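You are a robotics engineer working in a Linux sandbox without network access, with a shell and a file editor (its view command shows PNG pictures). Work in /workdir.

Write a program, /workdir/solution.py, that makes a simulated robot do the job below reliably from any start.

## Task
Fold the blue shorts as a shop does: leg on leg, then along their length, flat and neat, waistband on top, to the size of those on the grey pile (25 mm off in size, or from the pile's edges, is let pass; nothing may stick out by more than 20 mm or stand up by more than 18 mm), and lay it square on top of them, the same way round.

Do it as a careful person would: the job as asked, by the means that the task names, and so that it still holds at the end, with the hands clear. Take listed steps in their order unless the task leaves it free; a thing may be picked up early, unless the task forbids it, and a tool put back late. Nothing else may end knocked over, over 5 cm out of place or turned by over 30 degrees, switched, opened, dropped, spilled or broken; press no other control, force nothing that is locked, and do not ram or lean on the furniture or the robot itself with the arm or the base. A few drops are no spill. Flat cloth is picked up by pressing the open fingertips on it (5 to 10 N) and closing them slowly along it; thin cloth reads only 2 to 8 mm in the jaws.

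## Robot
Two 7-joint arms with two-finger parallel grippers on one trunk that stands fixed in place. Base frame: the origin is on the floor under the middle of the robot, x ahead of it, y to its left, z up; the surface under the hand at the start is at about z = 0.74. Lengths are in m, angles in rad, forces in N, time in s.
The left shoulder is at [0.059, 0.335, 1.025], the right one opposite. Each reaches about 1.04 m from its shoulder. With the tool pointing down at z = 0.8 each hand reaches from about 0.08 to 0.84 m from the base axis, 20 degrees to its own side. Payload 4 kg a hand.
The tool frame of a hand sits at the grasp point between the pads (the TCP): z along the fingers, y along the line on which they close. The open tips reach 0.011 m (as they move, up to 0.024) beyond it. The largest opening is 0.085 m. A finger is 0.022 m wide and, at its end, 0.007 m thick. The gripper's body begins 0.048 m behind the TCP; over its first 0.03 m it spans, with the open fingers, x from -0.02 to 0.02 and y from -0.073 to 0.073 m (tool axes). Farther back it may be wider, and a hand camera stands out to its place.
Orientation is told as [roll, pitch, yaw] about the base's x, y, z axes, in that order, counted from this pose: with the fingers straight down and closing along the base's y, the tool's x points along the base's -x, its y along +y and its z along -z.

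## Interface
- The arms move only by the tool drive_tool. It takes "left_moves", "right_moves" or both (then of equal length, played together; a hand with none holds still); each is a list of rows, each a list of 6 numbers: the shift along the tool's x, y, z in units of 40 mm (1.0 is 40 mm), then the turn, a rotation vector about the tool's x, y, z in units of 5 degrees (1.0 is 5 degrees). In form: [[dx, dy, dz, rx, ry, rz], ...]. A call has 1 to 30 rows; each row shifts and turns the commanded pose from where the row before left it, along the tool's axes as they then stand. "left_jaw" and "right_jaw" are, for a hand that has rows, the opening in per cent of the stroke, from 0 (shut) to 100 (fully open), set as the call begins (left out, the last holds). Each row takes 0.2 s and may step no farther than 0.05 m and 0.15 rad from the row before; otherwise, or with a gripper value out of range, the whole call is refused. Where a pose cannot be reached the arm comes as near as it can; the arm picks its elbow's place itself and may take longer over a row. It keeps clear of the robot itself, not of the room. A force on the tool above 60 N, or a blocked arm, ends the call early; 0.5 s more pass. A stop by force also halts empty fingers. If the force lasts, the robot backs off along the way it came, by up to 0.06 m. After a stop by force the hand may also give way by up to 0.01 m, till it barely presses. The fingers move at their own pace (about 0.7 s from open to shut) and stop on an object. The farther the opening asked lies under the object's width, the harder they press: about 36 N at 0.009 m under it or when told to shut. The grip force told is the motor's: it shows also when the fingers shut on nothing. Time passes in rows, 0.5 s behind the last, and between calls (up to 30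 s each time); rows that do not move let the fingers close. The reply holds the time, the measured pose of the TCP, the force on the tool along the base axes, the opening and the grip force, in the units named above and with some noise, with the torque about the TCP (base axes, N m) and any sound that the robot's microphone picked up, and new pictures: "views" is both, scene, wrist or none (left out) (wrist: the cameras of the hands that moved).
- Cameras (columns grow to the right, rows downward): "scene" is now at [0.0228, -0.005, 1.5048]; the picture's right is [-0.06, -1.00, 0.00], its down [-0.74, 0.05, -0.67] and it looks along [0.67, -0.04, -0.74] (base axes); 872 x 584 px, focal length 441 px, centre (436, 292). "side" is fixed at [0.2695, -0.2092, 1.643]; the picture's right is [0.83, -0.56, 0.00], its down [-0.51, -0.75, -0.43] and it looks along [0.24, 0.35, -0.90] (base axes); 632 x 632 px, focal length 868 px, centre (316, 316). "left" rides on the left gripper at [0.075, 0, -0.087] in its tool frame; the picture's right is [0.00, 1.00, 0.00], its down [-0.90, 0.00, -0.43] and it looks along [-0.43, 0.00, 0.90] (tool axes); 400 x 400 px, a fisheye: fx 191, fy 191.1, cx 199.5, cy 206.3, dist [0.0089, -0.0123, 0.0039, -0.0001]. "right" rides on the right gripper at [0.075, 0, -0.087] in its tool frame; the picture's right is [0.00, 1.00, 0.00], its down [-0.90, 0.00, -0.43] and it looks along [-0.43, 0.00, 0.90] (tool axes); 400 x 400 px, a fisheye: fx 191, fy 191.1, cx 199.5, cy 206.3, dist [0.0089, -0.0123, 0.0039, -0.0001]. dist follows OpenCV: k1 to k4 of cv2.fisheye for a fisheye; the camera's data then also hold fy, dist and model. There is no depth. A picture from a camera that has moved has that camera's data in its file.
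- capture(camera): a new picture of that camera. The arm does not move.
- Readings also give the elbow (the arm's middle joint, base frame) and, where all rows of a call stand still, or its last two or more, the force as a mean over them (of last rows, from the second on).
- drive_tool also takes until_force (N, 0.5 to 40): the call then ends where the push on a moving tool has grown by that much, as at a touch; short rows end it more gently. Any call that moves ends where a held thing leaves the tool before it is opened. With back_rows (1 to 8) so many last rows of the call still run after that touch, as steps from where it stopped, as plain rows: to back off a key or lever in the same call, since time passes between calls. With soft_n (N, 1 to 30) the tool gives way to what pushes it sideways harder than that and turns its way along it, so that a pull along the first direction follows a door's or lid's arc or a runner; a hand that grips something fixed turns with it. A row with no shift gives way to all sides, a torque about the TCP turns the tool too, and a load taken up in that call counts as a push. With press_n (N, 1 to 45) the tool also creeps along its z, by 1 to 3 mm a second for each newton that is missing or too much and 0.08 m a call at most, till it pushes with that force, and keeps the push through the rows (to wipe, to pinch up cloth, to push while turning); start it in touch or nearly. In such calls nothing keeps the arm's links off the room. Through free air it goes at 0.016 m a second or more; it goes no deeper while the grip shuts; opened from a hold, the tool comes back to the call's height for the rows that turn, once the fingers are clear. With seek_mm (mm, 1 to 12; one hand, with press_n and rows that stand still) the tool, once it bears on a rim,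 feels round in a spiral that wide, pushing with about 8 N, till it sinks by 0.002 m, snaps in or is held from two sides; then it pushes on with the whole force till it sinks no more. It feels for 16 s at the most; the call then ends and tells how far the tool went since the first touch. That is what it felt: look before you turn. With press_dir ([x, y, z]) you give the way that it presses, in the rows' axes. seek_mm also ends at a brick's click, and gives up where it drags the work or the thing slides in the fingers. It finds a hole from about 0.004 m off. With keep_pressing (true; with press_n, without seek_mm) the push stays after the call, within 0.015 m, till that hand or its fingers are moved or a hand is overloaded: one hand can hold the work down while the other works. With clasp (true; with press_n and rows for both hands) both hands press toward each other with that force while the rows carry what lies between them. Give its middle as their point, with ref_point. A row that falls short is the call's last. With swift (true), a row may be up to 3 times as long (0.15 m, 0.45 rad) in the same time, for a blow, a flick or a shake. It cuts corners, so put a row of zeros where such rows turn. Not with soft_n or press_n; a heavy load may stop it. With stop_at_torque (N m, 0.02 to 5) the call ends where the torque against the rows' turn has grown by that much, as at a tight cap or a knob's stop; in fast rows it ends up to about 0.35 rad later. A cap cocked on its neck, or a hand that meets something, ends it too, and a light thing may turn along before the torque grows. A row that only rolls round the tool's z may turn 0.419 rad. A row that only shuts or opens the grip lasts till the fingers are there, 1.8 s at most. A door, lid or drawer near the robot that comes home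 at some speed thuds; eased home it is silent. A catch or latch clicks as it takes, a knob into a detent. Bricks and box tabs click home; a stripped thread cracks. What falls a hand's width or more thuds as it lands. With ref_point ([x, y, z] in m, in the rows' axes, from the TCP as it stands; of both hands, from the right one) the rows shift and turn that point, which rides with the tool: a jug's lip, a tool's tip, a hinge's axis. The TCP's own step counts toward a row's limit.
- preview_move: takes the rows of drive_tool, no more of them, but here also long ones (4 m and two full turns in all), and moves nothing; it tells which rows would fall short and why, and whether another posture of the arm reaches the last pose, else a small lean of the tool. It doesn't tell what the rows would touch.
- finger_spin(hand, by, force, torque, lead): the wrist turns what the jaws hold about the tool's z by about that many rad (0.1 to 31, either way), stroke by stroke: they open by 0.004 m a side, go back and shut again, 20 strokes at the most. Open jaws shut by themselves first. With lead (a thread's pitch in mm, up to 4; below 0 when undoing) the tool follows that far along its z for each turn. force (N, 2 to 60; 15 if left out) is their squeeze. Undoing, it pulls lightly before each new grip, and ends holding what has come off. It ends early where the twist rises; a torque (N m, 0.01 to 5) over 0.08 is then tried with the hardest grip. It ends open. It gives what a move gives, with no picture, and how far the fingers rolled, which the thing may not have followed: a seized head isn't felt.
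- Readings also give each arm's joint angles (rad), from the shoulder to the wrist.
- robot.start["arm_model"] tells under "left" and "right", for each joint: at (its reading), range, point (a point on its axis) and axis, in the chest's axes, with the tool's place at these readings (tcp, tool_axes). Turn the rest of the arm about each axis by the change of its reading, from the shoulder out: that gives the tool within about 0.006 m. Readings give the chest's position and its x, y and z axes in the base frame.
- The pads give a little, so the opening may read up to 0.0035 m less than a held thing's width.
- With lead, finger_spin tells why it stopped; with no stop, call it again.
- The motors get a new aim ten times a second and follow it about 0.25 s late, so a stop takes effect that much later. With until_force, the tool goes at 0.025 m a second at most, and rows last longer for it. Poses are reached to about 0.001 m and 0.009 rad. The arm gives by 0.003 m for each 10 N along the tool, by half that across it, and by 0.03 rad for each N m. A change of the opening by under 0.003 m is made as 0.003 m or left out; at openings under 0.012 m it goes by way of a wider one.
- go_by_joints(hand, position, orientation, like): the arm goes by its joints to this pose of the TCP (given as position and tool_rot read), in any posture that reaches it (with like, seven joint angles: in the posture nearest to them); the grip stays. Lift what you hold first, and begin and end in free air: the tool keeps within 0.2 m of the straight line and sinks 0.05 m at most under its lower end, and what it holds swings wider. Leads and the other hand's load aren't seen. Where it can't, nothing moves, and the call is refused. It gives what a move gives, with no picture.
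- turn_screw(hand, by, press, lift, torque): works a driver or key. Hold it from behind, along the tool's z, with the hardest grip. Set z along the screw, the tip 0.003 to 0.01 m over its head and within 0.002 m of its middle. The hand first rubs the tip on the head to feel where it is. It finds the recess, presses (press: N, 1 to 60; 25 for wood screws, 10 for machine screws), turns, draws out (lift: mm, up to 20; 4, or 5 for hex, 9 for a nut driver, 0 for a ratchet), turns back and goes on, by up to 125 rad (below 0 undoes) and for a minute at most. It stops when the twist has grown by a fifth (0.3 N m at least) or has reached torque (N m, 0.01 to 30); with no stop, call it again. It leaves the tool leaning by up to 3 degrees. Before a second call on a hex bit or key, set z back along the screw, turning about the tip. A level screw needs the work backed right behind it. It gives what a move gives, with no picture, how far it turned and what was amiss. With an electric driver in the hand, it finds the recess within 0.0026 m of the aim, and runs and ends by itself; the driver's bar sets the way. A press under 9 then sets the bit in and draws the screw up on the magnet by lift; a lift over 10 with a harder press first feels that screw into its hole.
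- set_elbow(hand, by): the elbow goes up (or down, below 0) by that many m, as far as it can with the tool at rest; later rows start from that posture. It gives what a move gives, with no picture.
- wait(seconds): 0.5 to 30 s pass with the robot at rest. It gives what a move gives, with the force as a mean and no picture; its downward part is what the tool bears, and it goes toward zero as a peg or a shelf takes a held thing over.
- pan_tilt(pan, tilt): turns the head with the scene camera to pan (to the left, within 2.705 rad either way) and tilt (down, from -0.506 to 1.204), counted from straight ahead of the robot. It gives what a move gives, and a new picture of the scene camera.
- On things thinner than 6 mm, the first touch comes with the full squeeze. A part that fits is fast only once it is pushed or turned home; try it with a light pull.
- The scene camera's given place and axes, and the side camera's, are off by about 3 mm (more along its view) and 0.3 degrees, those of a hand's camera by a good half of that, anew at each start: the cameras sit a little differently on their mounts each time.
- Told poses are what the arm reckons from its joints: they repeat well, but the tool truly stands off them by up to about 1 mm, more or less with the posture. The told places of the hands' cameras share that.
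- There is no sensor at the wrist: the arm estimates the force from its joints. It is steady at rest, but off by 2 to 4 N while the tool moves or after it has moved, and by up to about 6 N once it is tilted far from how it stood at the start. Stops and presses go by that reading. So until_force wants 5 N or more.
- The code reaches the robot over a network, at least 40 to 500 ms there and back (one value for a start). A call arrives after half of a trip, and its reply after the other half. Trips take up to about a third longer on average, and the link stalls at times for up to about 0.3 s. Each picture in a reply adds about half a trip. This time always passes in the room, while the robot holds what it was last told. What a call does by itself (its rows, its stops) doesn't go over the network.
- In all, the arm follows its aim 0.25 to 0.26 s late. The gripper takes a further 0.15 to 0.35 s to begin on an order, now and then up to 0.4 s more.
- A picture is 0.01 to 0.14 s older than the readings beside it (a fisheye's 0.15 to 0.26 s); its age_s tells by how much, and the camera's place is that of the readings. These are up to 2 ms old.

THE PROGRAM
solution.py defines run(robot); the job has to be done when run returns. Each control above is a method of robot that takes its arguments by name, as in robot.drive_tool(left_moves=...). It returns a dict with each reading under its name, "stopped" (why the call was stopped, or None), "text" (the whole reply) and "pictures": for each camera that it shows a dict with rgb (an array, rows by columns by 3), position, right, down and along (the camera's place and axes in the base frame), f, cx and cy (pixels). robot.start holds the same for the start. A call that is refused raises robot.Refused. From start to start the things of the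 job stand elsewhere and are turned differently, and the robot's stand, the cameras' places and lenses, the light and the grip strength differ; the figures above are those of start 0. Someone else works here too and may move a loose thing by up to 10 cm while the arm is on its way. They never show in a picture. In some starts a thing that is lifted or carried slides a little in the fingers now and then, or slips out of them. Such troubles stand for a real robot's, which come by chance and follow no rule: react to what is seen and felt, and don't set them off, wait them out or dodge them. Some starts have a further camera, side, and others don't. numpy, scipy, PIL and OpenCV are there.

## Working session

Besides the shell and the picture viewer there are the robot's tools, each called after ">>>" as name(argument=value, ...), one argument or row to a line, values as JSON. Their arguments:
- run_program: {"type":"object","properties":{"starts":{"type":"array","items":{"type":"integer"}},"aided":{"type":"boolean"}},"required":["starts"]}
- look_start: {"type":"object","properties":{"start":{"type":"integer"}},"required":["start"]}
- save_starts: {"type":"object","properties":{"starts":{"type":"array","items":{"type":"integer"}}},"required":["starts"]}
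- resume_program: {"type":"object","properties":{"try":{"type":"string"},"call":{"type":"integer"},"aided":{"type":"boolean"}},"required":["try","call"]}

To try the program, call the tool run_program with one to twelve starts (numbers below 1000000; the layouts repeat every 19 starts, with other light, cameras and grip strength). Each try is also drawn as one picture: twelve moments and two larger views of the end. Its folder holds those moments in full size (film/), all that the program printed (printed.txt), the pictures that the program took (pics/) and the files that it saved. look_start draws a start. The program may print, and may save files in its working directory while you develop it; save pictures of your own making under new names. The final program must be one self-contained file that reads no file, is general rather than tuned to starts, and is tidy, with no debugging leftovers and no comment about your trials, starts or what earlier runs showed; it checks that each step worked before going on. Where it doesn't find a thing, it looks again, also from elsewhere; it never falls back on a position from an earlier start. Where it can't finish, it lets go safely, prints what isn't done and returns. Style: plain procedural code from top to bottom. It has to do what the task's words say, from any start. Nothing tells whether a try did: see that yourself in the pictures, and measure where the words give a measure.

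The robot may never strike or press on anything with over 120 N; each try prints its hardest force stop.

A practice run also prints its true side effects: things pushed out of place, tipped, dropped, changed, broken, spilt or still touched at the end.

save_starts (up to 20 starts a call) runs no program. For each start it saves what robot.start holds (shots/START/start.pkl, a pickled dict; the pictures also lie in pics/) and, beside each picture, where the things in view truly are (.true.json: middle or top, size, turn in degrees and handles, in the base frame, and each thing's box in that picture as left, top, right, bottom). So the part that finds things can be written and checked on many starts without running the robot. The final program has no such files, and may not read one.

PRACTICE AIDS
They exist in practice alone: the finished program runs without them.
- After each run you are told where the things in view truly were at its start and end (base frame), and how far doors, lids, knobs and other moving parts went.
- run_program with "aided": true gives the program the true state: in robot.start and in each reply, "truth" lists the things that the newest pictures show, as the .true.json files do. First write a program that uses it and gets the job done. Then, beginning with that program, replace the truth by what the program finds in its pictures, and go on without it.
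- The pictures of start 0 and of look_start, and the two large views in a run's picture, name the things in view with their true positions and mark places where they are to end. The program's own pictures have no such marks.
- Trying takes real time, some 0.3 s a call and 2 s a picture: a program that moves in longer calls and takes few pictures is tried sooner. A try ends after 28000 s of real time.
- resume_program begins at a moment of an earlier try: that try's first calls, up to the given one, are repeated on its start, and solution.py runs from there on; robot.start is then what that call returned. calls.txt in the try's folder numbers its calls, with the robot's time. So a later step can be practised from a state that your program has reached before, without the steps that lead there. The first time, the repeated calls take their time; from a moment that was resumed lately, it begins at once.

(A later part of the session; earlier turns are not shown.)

View /workdir/dev/v.png

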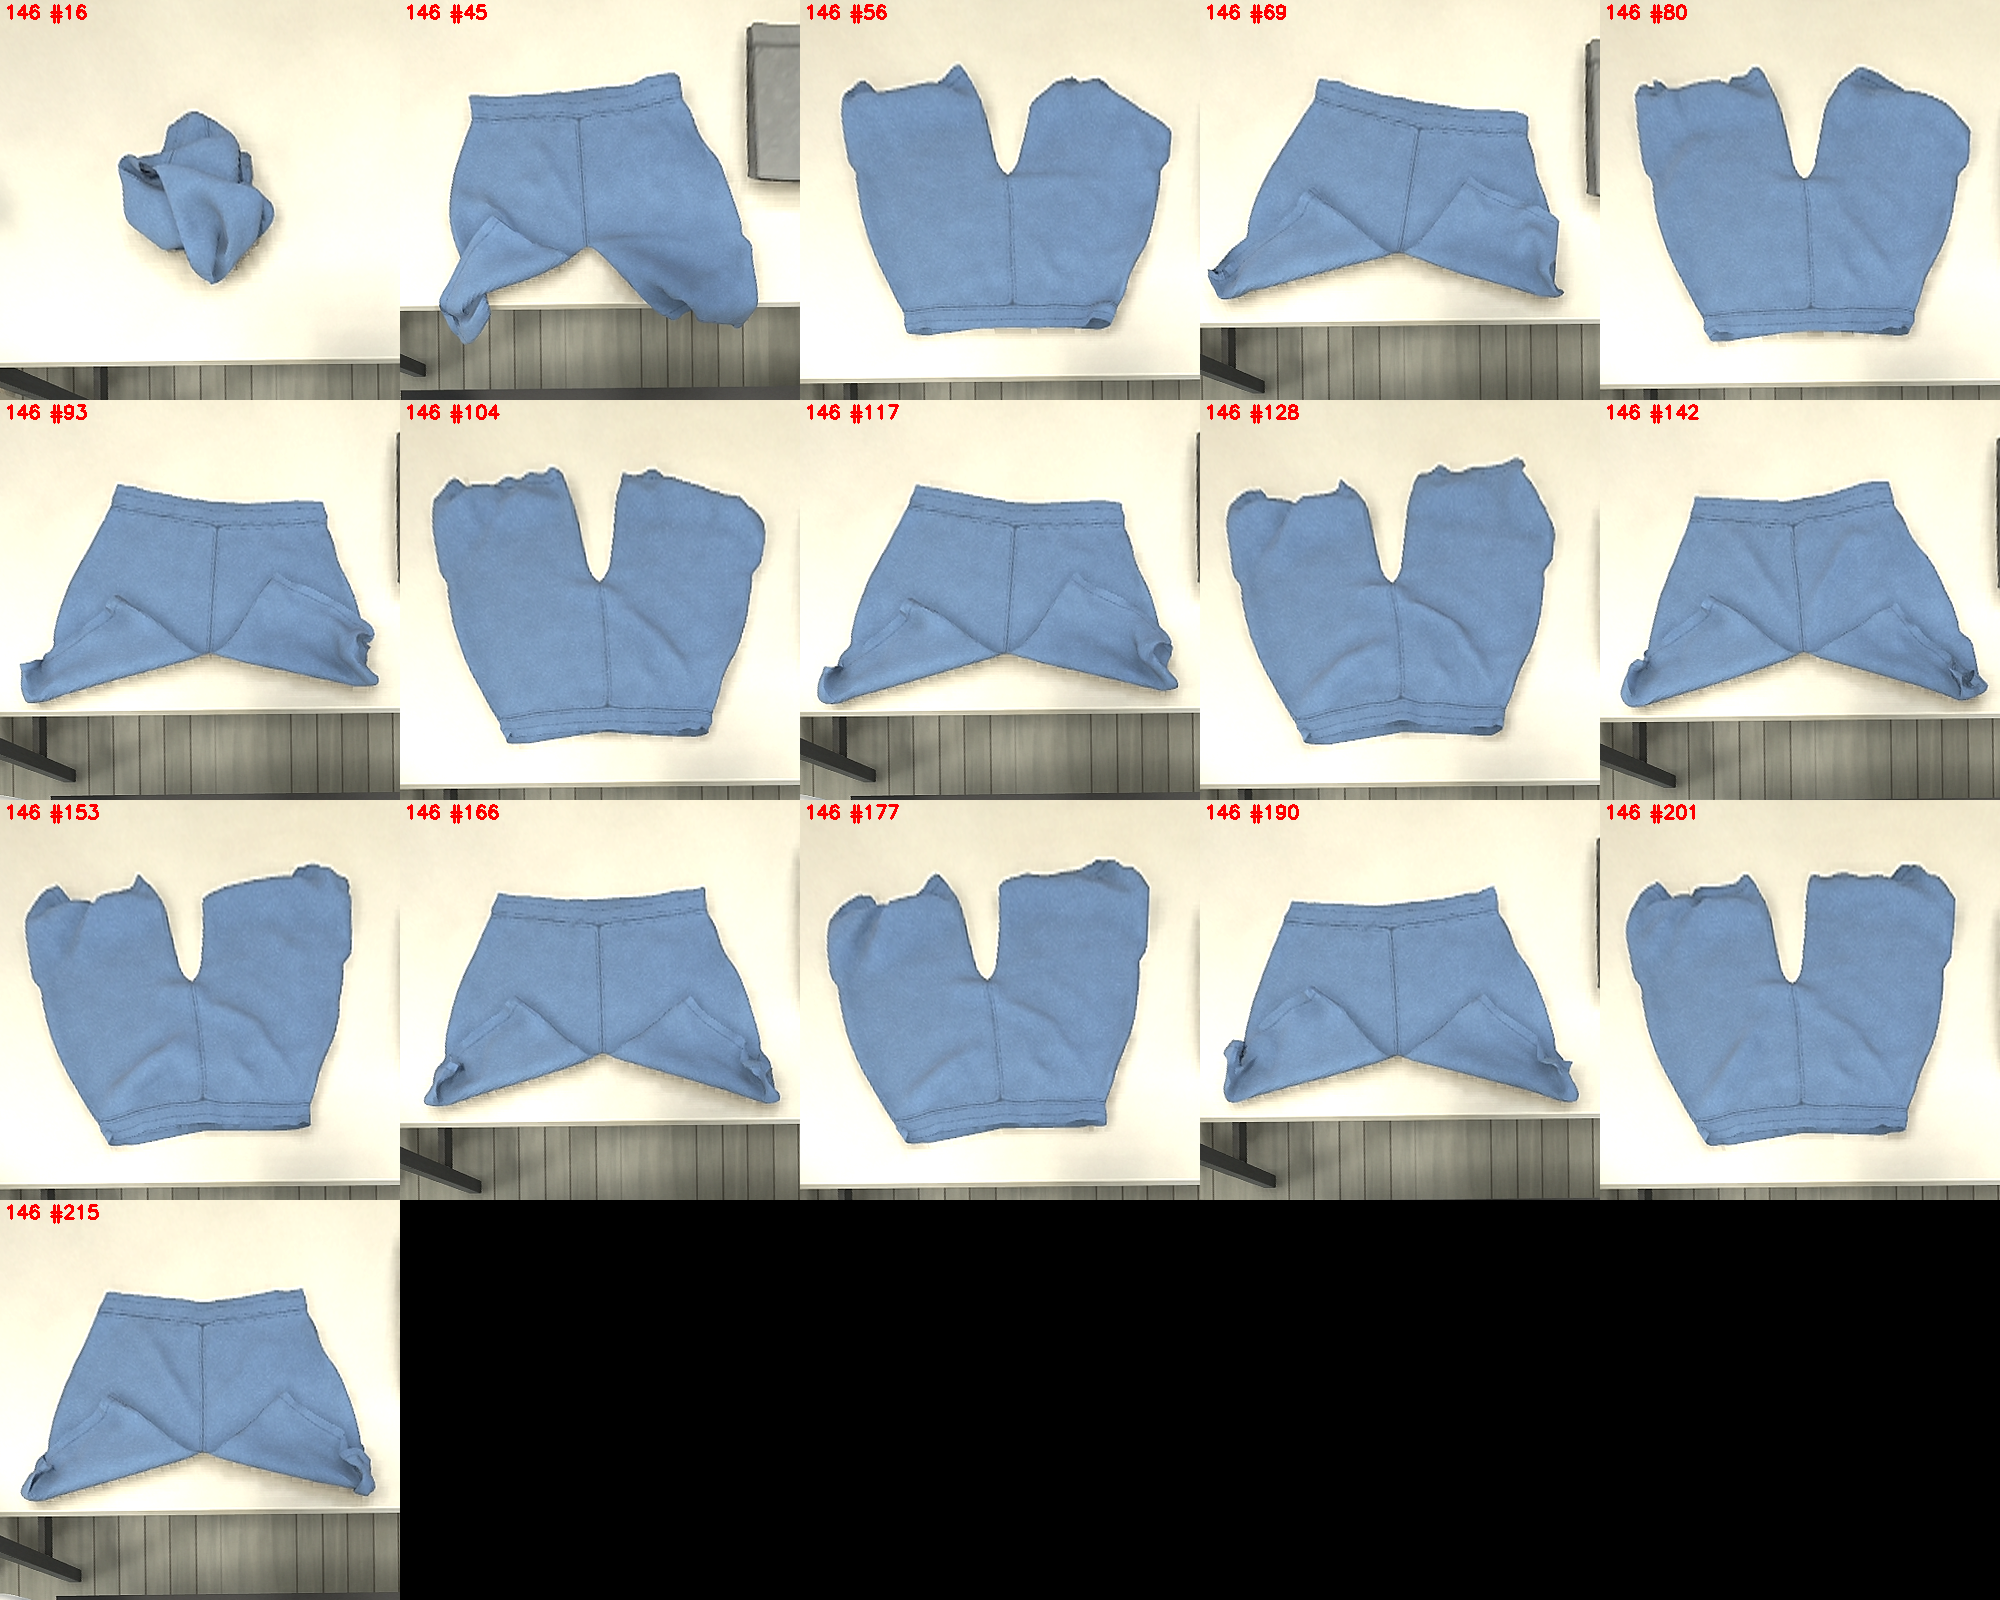

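```bash
cd /workdir; cat dev/pick.py; grep -E "TRUTH|STATE|pinch" runs/034_start146/log.txt | sed -n '8,60p' | cut -c1-230
```

```text
"""pick.py RUN_START:CALL:CAM[:top] ...: chosen pictures side by side; call -1 is the last"""
import sys, os, numpy as np, cv2
sys.path.insert(0, '/workdir/dev')
from stage import *
px = int(os.environ.get('PX', 400)); half = float(os.environ.get('HALF', 0.28)); ims = []
for a in sys.argv[1:]:
    r, n, cam, *mode = a.split(':'); d = glob.glob('runs/%s*' % r)[0] if '_' not in r else 'runs/' + r.replace('_', '_start')
    L, ev = events(d); cam = {'l': 'left', 'r': 'right', 's': 'scene'}[cam]
    ks = [k for k in sorted(ev) if os.path.exists('%s/pics/%03d_%s.png' % (d, ev[k], cam))]
    n = int(n); k = ks[n] if n < 0 else max(k for k in ks if k <= n)
    c = load('%s/pics/%03d_%s' % (d, ev[k], cam))
    if mode:
        t = top(c, 0.1, 1.2, -1.1, 0.9, 0.745, 0.01).astype(float)
        m = ((t[..., 2] - t[..., 0]) / (t[..., 2] + t[..., 0] + 12) > 0.13) & (t[..., 2] > t[..., 1])
        ii, jj = np.nonzero(m); x, y = 1.2 - 0.01 * np.mean(np.percentile(ii, [2, 98])), 0.9 - 0.01 * np.mean(np.percentile(jj, [2, 98]))
        im = cv2.resize(top(c, x - half, x + half, y - half, y + half, float(os.environ.get('Z', 0.748)), 2 * half / px), (px, px))
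    else:
        im = c['rgb']; g = im.astype(float); m = ((g[..., 2] - g[..., 0]) / (g[..., 2] + g[..., 0] + 12) > 0.13) & (g[..., 2] > g[..., 1])
        m = cv2.morphologyEx(m.astype(np.uint8), cv2.MORPH_OPEN, np.ones((5, 5)))
        ii, jj = np.nonzero(m)
        if len(ii):
            (i0, i1), (j0, j1) = np.percentile(ii, [0.3, 99.7]), np.percentile(jj, [0.3, 99.7]); k2 = int(min(max(i1 - i0, j1 - j0) / 2 + 14, 200))
            i, j = int(np.clip((i0 + i1) / 2, k2, im.shape[0] - k2)), int(np.clip((j0 + j1) / 2, k2, im.shape[1] - k2)); im = im[i - k2:i + k2, j - k2:j + k2]
        im = cv2.resize(im, (px, px), interpolation=cv2.INTER_CUBIC)
    m = im[..., 2].astype(int) - im[..., 0] > 20; g = 165. / np.median(im[..., 2][m]) if m.any() else 1
    im = np.ascontiguousarray(np.clip(im * g, 0, 255).astype(np.uint8))
    cv2.putText(im, '%s #%d %s' % (r, k, cam[0]), (4, 16), 0, 0.5, (255, 0, 0), 1); ims.append(im)
cv2.imwrite(os.environ.get('OUT', 'dev/v.png'), tile(ims, int(os.environ.get('COLS', 4)))[..., ::-1])
[14| 42.1|  61]    TRUTH 0.829 0.2 [[0.551, 0.378, 0.748], [0.491, 0.278, 0.741], [0.646, 0.24, 0.742], [0.605, 0.389, 0.745]] [0.696, 0.334, 0.742] [[0.582, 0.427, 0.741], [0.449, 0.282, 0.741], [0.574, 0.165, 0.752], [0.739, 0.3
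[16| 44.7|  65]    TRUTH 0.829 0.2 [[0.551, 0.378, 0.748], [0.491, 0.278, 0.741], [0.646, 0.24, 0.742], [0.605, 0.389, 0.745]] [0.696, 0.334, 0.742] [[0.582, 0.427, 0.741], [0.449, 0.282, 0.741], [0.574, 0.165, 0.752], [0.739, 0.3
[16| 44.7|  65] STATE 0 0 0.05 [0.563, 0.153, 0.622] 0.378 0.401
[17| 46.9|  68]    TRUTH 0.829 0.2 [[0.551, 0.378, 0.748], [0.491, 0.278, 0.741], [0.646, 0.24, 0.742], [0.605, 0.389, 0.745]] [0.696, 0.334, 0.742] [[0.582, 0.427, 0.741], [0.449, 0.282, 0.741], [0.574, 0.165, 0.752], [0.739, 0.3
[17| 46.9|  68] pinch ('left', [0.452, 0.286], [0.446, 0.298])
[23| 64.0| 263]    TRUTH 0.961 0.25 [[0.51, 0.219, 0.758], [0.44, 0.572, 0.767], [0.557, 0.41, 0.741], [0.506, 0.259, 0.755]] [0.447, 0.351, 0.741] [[0.43, 0.573, 0.794], [0.404, 0.289, 0.745], [0.519, 0.224, 0.747], [0.534, 0.602
[27| 69.8| 308]    TRUTH 0.819 0.24 [[0.511, 0.22, 0.758], [0.428, 0.559, 0.742], [0.557, 0.409, 0.741], [0.506, 0.259, 0.755]] [0.447, 0.351, 0.741] [[0.605, 0.541, 0.763], [0.405, 0.548, 0.753], [0.404, 0.288, 0.745], [0.609, 0.
[27| 69.8| 308] pinch ('left', [0.522, 0.24], [0.515, 0.224])
[33| 84.0| 458]    TRUTH 0.957 0.35 [[0.516, 0.612, 0.953], [0.434, 0.021, 0.756], [0.331, 0.065, 0.751], [0.535, 0.243, 0.762]] [0.381, 0.146, 0.754] [[0.473, 0.61, 0.901], [0.296, 0.111, 0.756], [0.435, 0.02, 0.742], [0.516, 0.6
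[34| 87.7| 493]    TRUTH 0.957 0.35 [[0.516, 0.612, 0.953], [0.434, 0.021, 0.756], [0.331, 0.065, 0.751], [0.535, 0.243, 0.762]] [0.381, 0.146, 0.754] [[0.474, 0.61, 0.901], [0.296, 0.111, 0.755], [0.435, 0.02, 0.742], [0.516, 0.6
[34| 87.7| 493] pinch ('right', [0.445, 0.034], [0.428, 0.018])
[45|108.1| 699]    TRUTH 0.775 0.72 [[0.258, 0.371, 0.693], [0.301, -0.166, 0.673], [0.704, -0.04, 0.76], [0.677, 0.327, 0.747]] [0.696, 0.135, 0.742] [[0.677, 0.327, 0.747], [0.258, 0.371, 0.693], [0.308, -0.179, 0.726], [0.705, 
[45|108.1| 699] STATE 1 0 0.178 [0.699, 0.157, 3.258] 0.967 0.336
[46|111.2| 709]    TRUTH 0.775 0.73 [[0.258, 0.371, 0.693], [0.298, -0.166, 0.674], [0.704, -0.04, 0.76], [0.677, 0.327, 0.747]] [0.696, 0.135, 0.742] [[0.677, 0.327, 0.747], [0.258, 0.371, 0.693], [0.304, -0.177, 0.712], [0.705, 
[46|111.2| 710] pinch ('left', [0.682, 0.341], [0.675, 0.327]) ('right', [0.721, -0.025], [0.701, -0.04])
[56|134.4| 897]    TRUTH 0.777 0.83 [[0.811, 0.439, 0.741], [0.687, -0.026, 0.741], [0.401, 0.013, 0.754], [0.395, 0.366, 0.749]] [0.399, 0.188, 0.747] [[0.82, 0.453, 0.758], [0.39, 0.375, 0.749], [0.401, 0.013, 0.754], [0.744, -0
[56|134.4| 897] STATE 0 1 0.207 [0.397, 0.2, 0.027] 0.995 0.396
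[57|137.6| 902]    TRUTH 0.777 0.83 [[0.811, 0.439, 0.741], [0.687, -0.026, 0.741], [0.401, 0.013, 0.754], [0.395, 0.366, 0.749]] [0.399, 0.188, 0.747] [[0.82, 0.453, 0.758], [0.39, 0.375, 0.749], [0.401, 0.013, 0.754], [0.744, -0
[57|137.6| 902] pinch ('left', [0.817, 0.494], [0.812, 0.461]) ('right', [0.761, -0.074], [0.745, -0.09])
[69|158.6|1038]    TRUTH 0.782 0.65 [[0.4, 0.5, 0.763], [0.446, -0.051, 0.745], [0.669, -0.059, 0.749], [0.736, 0.302, 0.747]] [0.703, 0.121, 0.742] [[0.739, 0.309, 0.751], [0.349, 0.484, 0.762], [0.354, -0.117, 0.761], [0.669, -0
[69|158.6|1039] STATE 0 1 0.157 [0.712, 0.143, 2.981] 0.872 0.346
[70|161.8|1044]    TRUTH 0.782 0.65 [[0.4, 0.5, 0.763], [0.446, -0.051, 0.745], [0.669, -0.059, 0.749], [0.736, 0.302, 0.747]] [0.703, 0.121, 0.742] [[0.739, 0.309, 0.751], [0.349, 0.484, 0.762], [0.354, -0.117, 0.761], [0.669, -0
[70|161.8|1044] pinch ('left', [0.742, 0.323], [0.736, 0.31]) ('right', [0.678, -0.044], [0.667, -0.055])
[80|184.9|1211]    TRUTH 0.771 0.86 [[0.822, 0.457, 0.741], [0.729, -0.001, 0.741], [0.404, 0.019, 0.752], [0.4, 0.36, 0.749]] [0.402, 0.19, 0.749] [[0.832, 0.479, 0.756], [0.387, 0.37, 0.746], [0.399, 0.017, 0.745], [0.756, -0.09
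[80|184.9|1211] STATE 0 2 0.215 [0.396, 0.204, 0.034] 0.998 0.379
[81|188.9|1216]    TRUTH 0.771 0.86 [[0.822, 0.457, 0.741], [0.729, -0.001, 0.741], [0.404, 0.019, 0.752], [0.4, 0.36, 0.749]] [0.402, 0.19, 0.749] [[0.832, 0.479, 0.756], [0.387, 0.37, 0.746], [0.399, 0.017, 0.745], [0.756, -0.09
[81|188.9|1216] pinch ('left', [0.836, 0.507], [0.829, 0.482]) ('right', [0.791, -0.058], [0.763, -0.083])
[93|210.9|1383]    TRUTH 0.791 0.65 [[0.381, 0.488, 0.758], [0.426, -0.101, 0.744], [0.671, -0.03, 0.744], [0.699, 0.323, 0.745]] [0.685, 0.15, 0.742] [[0.708, 0.331, 0.753], [0.325, 0.495, 0.757], [0.35, -0.124, 0.765], [0.673, -
[93|210.9|1383] STATE 0 2 0.157 [0.694, 0.171, 3.058] 0.817 0.345
[94|214.3|1388]    TRUTH 0.791 0.65 [[0.381, 0.488, 0.758], [0.426, -0.101, 0.744], [0.671, -0.03, 0.744], [0.699, 0.323, 0.745]] [0.685, 0.15, 0.742] [[0.708, 0.331, 0.753], [0.325, 0.495, 0.757], [0.35, -0.124, 0.765], [0.673, -
[94|214.3|1388] pinch ('left', [0.711, 0.346], [0.703, 0.335]) ('right', [0.679, -0.017], [0.672, -0.028])
[104|237.0|1542]    TRUTH 0.771 0.89 [[0.818, 0.452, 0.744], [0.733, -0.013, 0.741], [0.403, 0.022, 0.75], [0.4, 0.366, 0.751]] [0.405, 0.196, 0.749] [[0.817, 0.489, 0.753], [0.385, 0.377, 0.745], [0.399, 0.017, 0.745], [0.784, -0
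[104|237.0|1542] STATE 0 3 0.219 [0.392, 0.21, 0.044] 0.996 0.372
[105|240.2|1547]    TRUTH 0.771 0.89 [[0.818, 0.452, 0.744], [0.733, -0.013, 0.741], [0.403, 0.022, 0.75], [0.4, 0.366, 0.751]] [0.405, 0.196, 0.749] [[0.817, 0.489, 0.753], [0.385, 0.377, 0.745], [0.399, 0.017, 0.745], [0.784, -0
[105|240.2|1547] pinch ('left', [0.835, 0.5], [0.828, 0.478]) ('right', [0.8, -0.051], [0.777, -0.073])
[117|266.3|1728]    TRUTH 0.785 0.65 [[0.371, 0.488, 0.76], [0.41, -0.096, 0.745], [0.671, -0.025, 0.745], [0.697, 0.327, 0.741]] [0.684, 0.156, 0.741] [[0.705, 0.333, 0.755], [0.325, 0.501, 0.753], [0.344, -0.123, 0.758], [0.672,
[117|266.3|1728] STATE 0 3 0.158 [0.696, 0.175, 3.059] 0.848 0.342
[118|269.5|1732]    TRUTH 0.785 0.65 [[0.371, 0.488, 0.76], [0.41, -0.096, 0.745], [0.671, -0.025, 0.745], [0.697, 0.327, 0.741]] [0.684, 0.156, 0.741] [[0.705, 0.333, 0.755], [0.325, 0.501, 0.753], [0.344, -0.123, 0.758], [0.672,
[118|269.5|1733] pinch ('left', [0.71, 0.349], [0.7, 0.339]) ('right', [0.68, -0.013], [0.671, -0.023])
[128|291.9|1881]    TRUTH 0.778 0.88 [[0.797, 0.446, 0.742], [0.838, -0.017, 0.741], [0.408, 0.024, 0.754], [0.399, 0.358, 0.753]] [0.418, 0.198, 0.756] [[0.787, 0.5, 0.746], [0.383, 0.37, 0.751], [0.403, 0.017, 0.753], [0.856, -0
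[128|291.9|1881] STATE 0 4 0.217 [0.393, 0.207, 0.063] 0.998 0.381
[129|295.8|1886]    TRUTH 0.778 0.88 [[0.797, 0.446, 0.742], [0.838, -0.017, 0.741], [0.408, 0.024, 0.754], [0.399, 0.358, 0.753]] [0.418, 0.198, 0.756] [[0.787, 0.5, 0.746], [0.383, 0.37, 0.751], [0.403, 0.017, 0.753], [0.856, -0
[129|295.8|1886] pinch ('left', [0.813, 0.504], [0.796, 0.494]) ('right', [0.885, -0.004], [0.86, -0.015])
[142|320.3|2041]    TRUTH 0.787 0.68 [[0.39, 0.468, 0.752], [0.36, -0.112, 0.787], [0.717, 0.032, 0.745], [0.687, 0.364, 0.741]] [0.699, 0.203, 0.741] [[0.695, 0.371, 0.754], [0.332, 0.495, 0.749], [0.347, -0.138, 0.762], [0.721, 
[142|320.3|2042] STATE 0 4 0.163 [0.712, 0.218, 3.228] 0.986 0.332
[143|323.7|2047]    TRUTH 0.787 0.68 [[0.39, 0.468, 0.752], [0.36, -0.112, 0.787], [0.717, 0.032, 0.745], [0.687, 0.364, 0.741]] [0.699, 0.203, 0.741] [[0.695, 0.371, 0.754], [0.332, 0.495, 0.749], [0.347, -0.138, 0.762], [0.721, 
[143|323.7|2047] pinch ('left', [0.699, 0.386], [0.69, 0.376]) ('right', [0.728, 0.045], [0.719, 0.032])
[153|345.9|2225]    TRUTH 0.773 0.86 [[0.8, 0.446, 0.742], [0.846, -0.023, 0.743], [0.411, 0.014, 0.758], [0.396, 0.358, 0.752]] [0.416, 0.199, 0.75] [[0.781, 0.501, 0.743], [0.38, 0.368, 0.748], [0.41, 0.008, 0.75], [0.841, -0.05
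[153|345.9|2225] STATE 0 5 0.215 [0.396, 0.203, 0.099] 0.998 0.387
[154|349.2|2230]    TRUTH 0.773 0.86 [[0.8, 0.446, 0.742], [0.846, -0.023, 0.743], [0.411, 0.014, 0.758], [0.396, 0.358, 0.752]] [0.416, 0.199, 0.75] [[0.781, 0.501, 0.743], [0.38, 0.368, 0.748], [0.41, 0.008, 0.75], [0.841, -0.05
[154|349.2|2230] pinch ('left', [0.812, 0.508], [0.783, 0.5]) ('right', [0.857, -0.038], [0.84, -0.056])
[166|373.7|2401]    TRUTH 0.785 0.68 [[0.401, 0.463, 0.758], [0.392, -0.103, 0.764], [0.72, 0.012, 0.744], [0.703, 0.371, 0.741]] [0.71, 0.201, 0.742] [[0.711, 0.374, 0.754], [0.34, 0.506, 0.758], [0.338, -0.116, 0.763], [0.72, 0.
[166|373.7|2401] STATE 0 5 0.163 [0.716, 0.222, 3.153] 0.763 0.327
```

```bash
cd /workdir; PX=480 COLS=4 python3 dev/pick.py 034_146:57:l 034_146:81:l 034_146:105:l 034_146:129:l 034_146:57:r 034_146:81:r 034_146:105:r 034_146:129:r 034_146:154:l 034_146:178:l 034_146:154:r 034_146:178:r; ls runs/034_start146/film; sed -n '/^\[9[4-9]|/p;/^\[10[0-3]|/p' runs/034_start146/log.txt | grep -v -E "TRUTH|PIC" | cut -c1-300
```

```text
00_0s.png
01_26s.png
02_64s.png
03_96s.png
04_130s.png
05_197s.png
06_252s.png
07_346s.png
08_394s.png
09_425s.png
10_478s.png
11_527s.png
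[94|214.3|1388]   drive 9 views=wrist left_ja=47 right_j=47 swift=True  ('l', [0.707, 0.342, 0.852, 0.0, -0.0, -0.869], [1.0, 1.0, -1.9], 0.0403, [-0.3, -0.8, 0.5]) ('r', [0.676, -0.013, 0.852, 0.0, 0.0, 0.702], [-2.4, 0.1, 0.7], 0.04, [0.3, -0.9, -0.0])
[94|214.3|1388] pinch ('left', [0.711, 0.346], [0.703, 0.335]) ('right', [0.679, -0.017], [0.672, -0.028])
[95|215.7|1392]   drive 3   ('l', [0.698, 0.331, 0.767, 0.0, -0.0, -0.869], [2.8, -1.0, -0.8], 0.0403, [-0.3, -0.8, 0.4]) ('r', [0.668, -0.023, 0.767, 0.0, 0.0, 0.702], [-2.6, 1.6, 0.8], 0.04, [0.2, -0.9, -0.1])
[96|216.7|1400]   drive 2 press_n=7  ('l', [0.702, 0.332, 0.765, 0.004, -0.0, -0.861], [2.0, -0.2, 4.5], 0.0409, [-0.3, -0.8, 0.4]) ('r', [0.667, -0.021, 0.766, 0.005, 0.005, 0.7], [-3.4, 1.3, 1.1], 0.04, [0.2, -0.9, -0.1])
[97|218.5|1416]   drive 1 press_n=7 left_ja=0 right_j=0  ('l', [0.701, 0.327, 0.767, 0.005, -0.005, -0.866], [-0.9, -2.1, 7.3], 0.0031, [-0.3, -0.8, 0.4]) ('r', [0.667, -0.018, 0.768, 0.004, 0.01, 0.705], [-2.0, 2.7, 7.8], 0.0025, [0.2, -0.9, -0.1])
[98|223.1|1454]   drive 16 swift=True  ('l', [0.939, 0.354, 1.269, 1.17, 0.025, -1.605], [2.1, 1.7, -3.3], 0.0028, [-0.3, -0.9, 1.2]) ('r', [0.941, 0.035, 1.262, 1.383, 0.58, 1.536], [-3.3, 4.5, -0.5], 0.0025, [0.2, -0.6, 0.1])
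[98|223.1|1454] HANG 1.26 0.555
[99|224.3|1463]   drive 3   ('l', [0.939, 0.359, 1.269, 1.17, 0.031, -1.605], [2.7, 1.4, -4.3], 0.0028, [-0.3, -0.9, 1.2]) ('r', [0.941, 0.03, 1.262, 1.386, 0.573, 1.536], [-4.1, 3.3, 1.1], 0.0025, [0.2, -0.6, 0.0])
[100|231.0|1519]   drive 19 swift=True  ('l', [0.406, 0.354, 0.784, 0.0, 0.0, -2.344], [1.5, 0.8, -1.8], 0.0028, [-0.8, -1.0, 1.3]) ('r', [0.409, 0.034, 0.784, 0.0, 0.0, 2.368], [-0.4, 0.0, 0.4], 0.0019, [0.3, -0.9, 0.8])
[101|232.4|1529]   drive 1 left_ja=47 right_j=47  ('l', [0.406, 0.354, 0.784, 0.0, 0.0, -2.344], [3.5, 0.5, -2.1], 0.04, [-0.8, -1.1, 1.3]) ('r', [0.409, 0.034, 0.784, 0.0, 0.0, 2.368], [-0.3, 0.4, 1.0], 0.04, [0.3, -0.9, 0.8])
[102|234.1|1537]   drive 5   ('l', [0.38, 0.397, 0.874, 0.0, 0.0, -2.344], [1.8, -0.5, -1.5], 0.04, [-1.1, -1.3, 1.6]) ('r', [0.384, -0.009, 0.874, 0.0, 0.0, 2.368], [-1.7, -0.4, -0.1], 0.04, [0.2, -1.0, 0.9])
[103|237.0|1540]   drive 10 swift=True  ('l', [0.38, 0.57, 1.08, 0.0, 0.0, 0.0], [1.8, 0.5, -2.8], 0.04, [-1.3, -0.9, 0.4]) ('r', [0.38, -0.57, 1.08, 0.0, 0.0, 0.0], [-4.4, 2.4, 0.2], 0.04, [-1.2, -0.8, 0.4])
```

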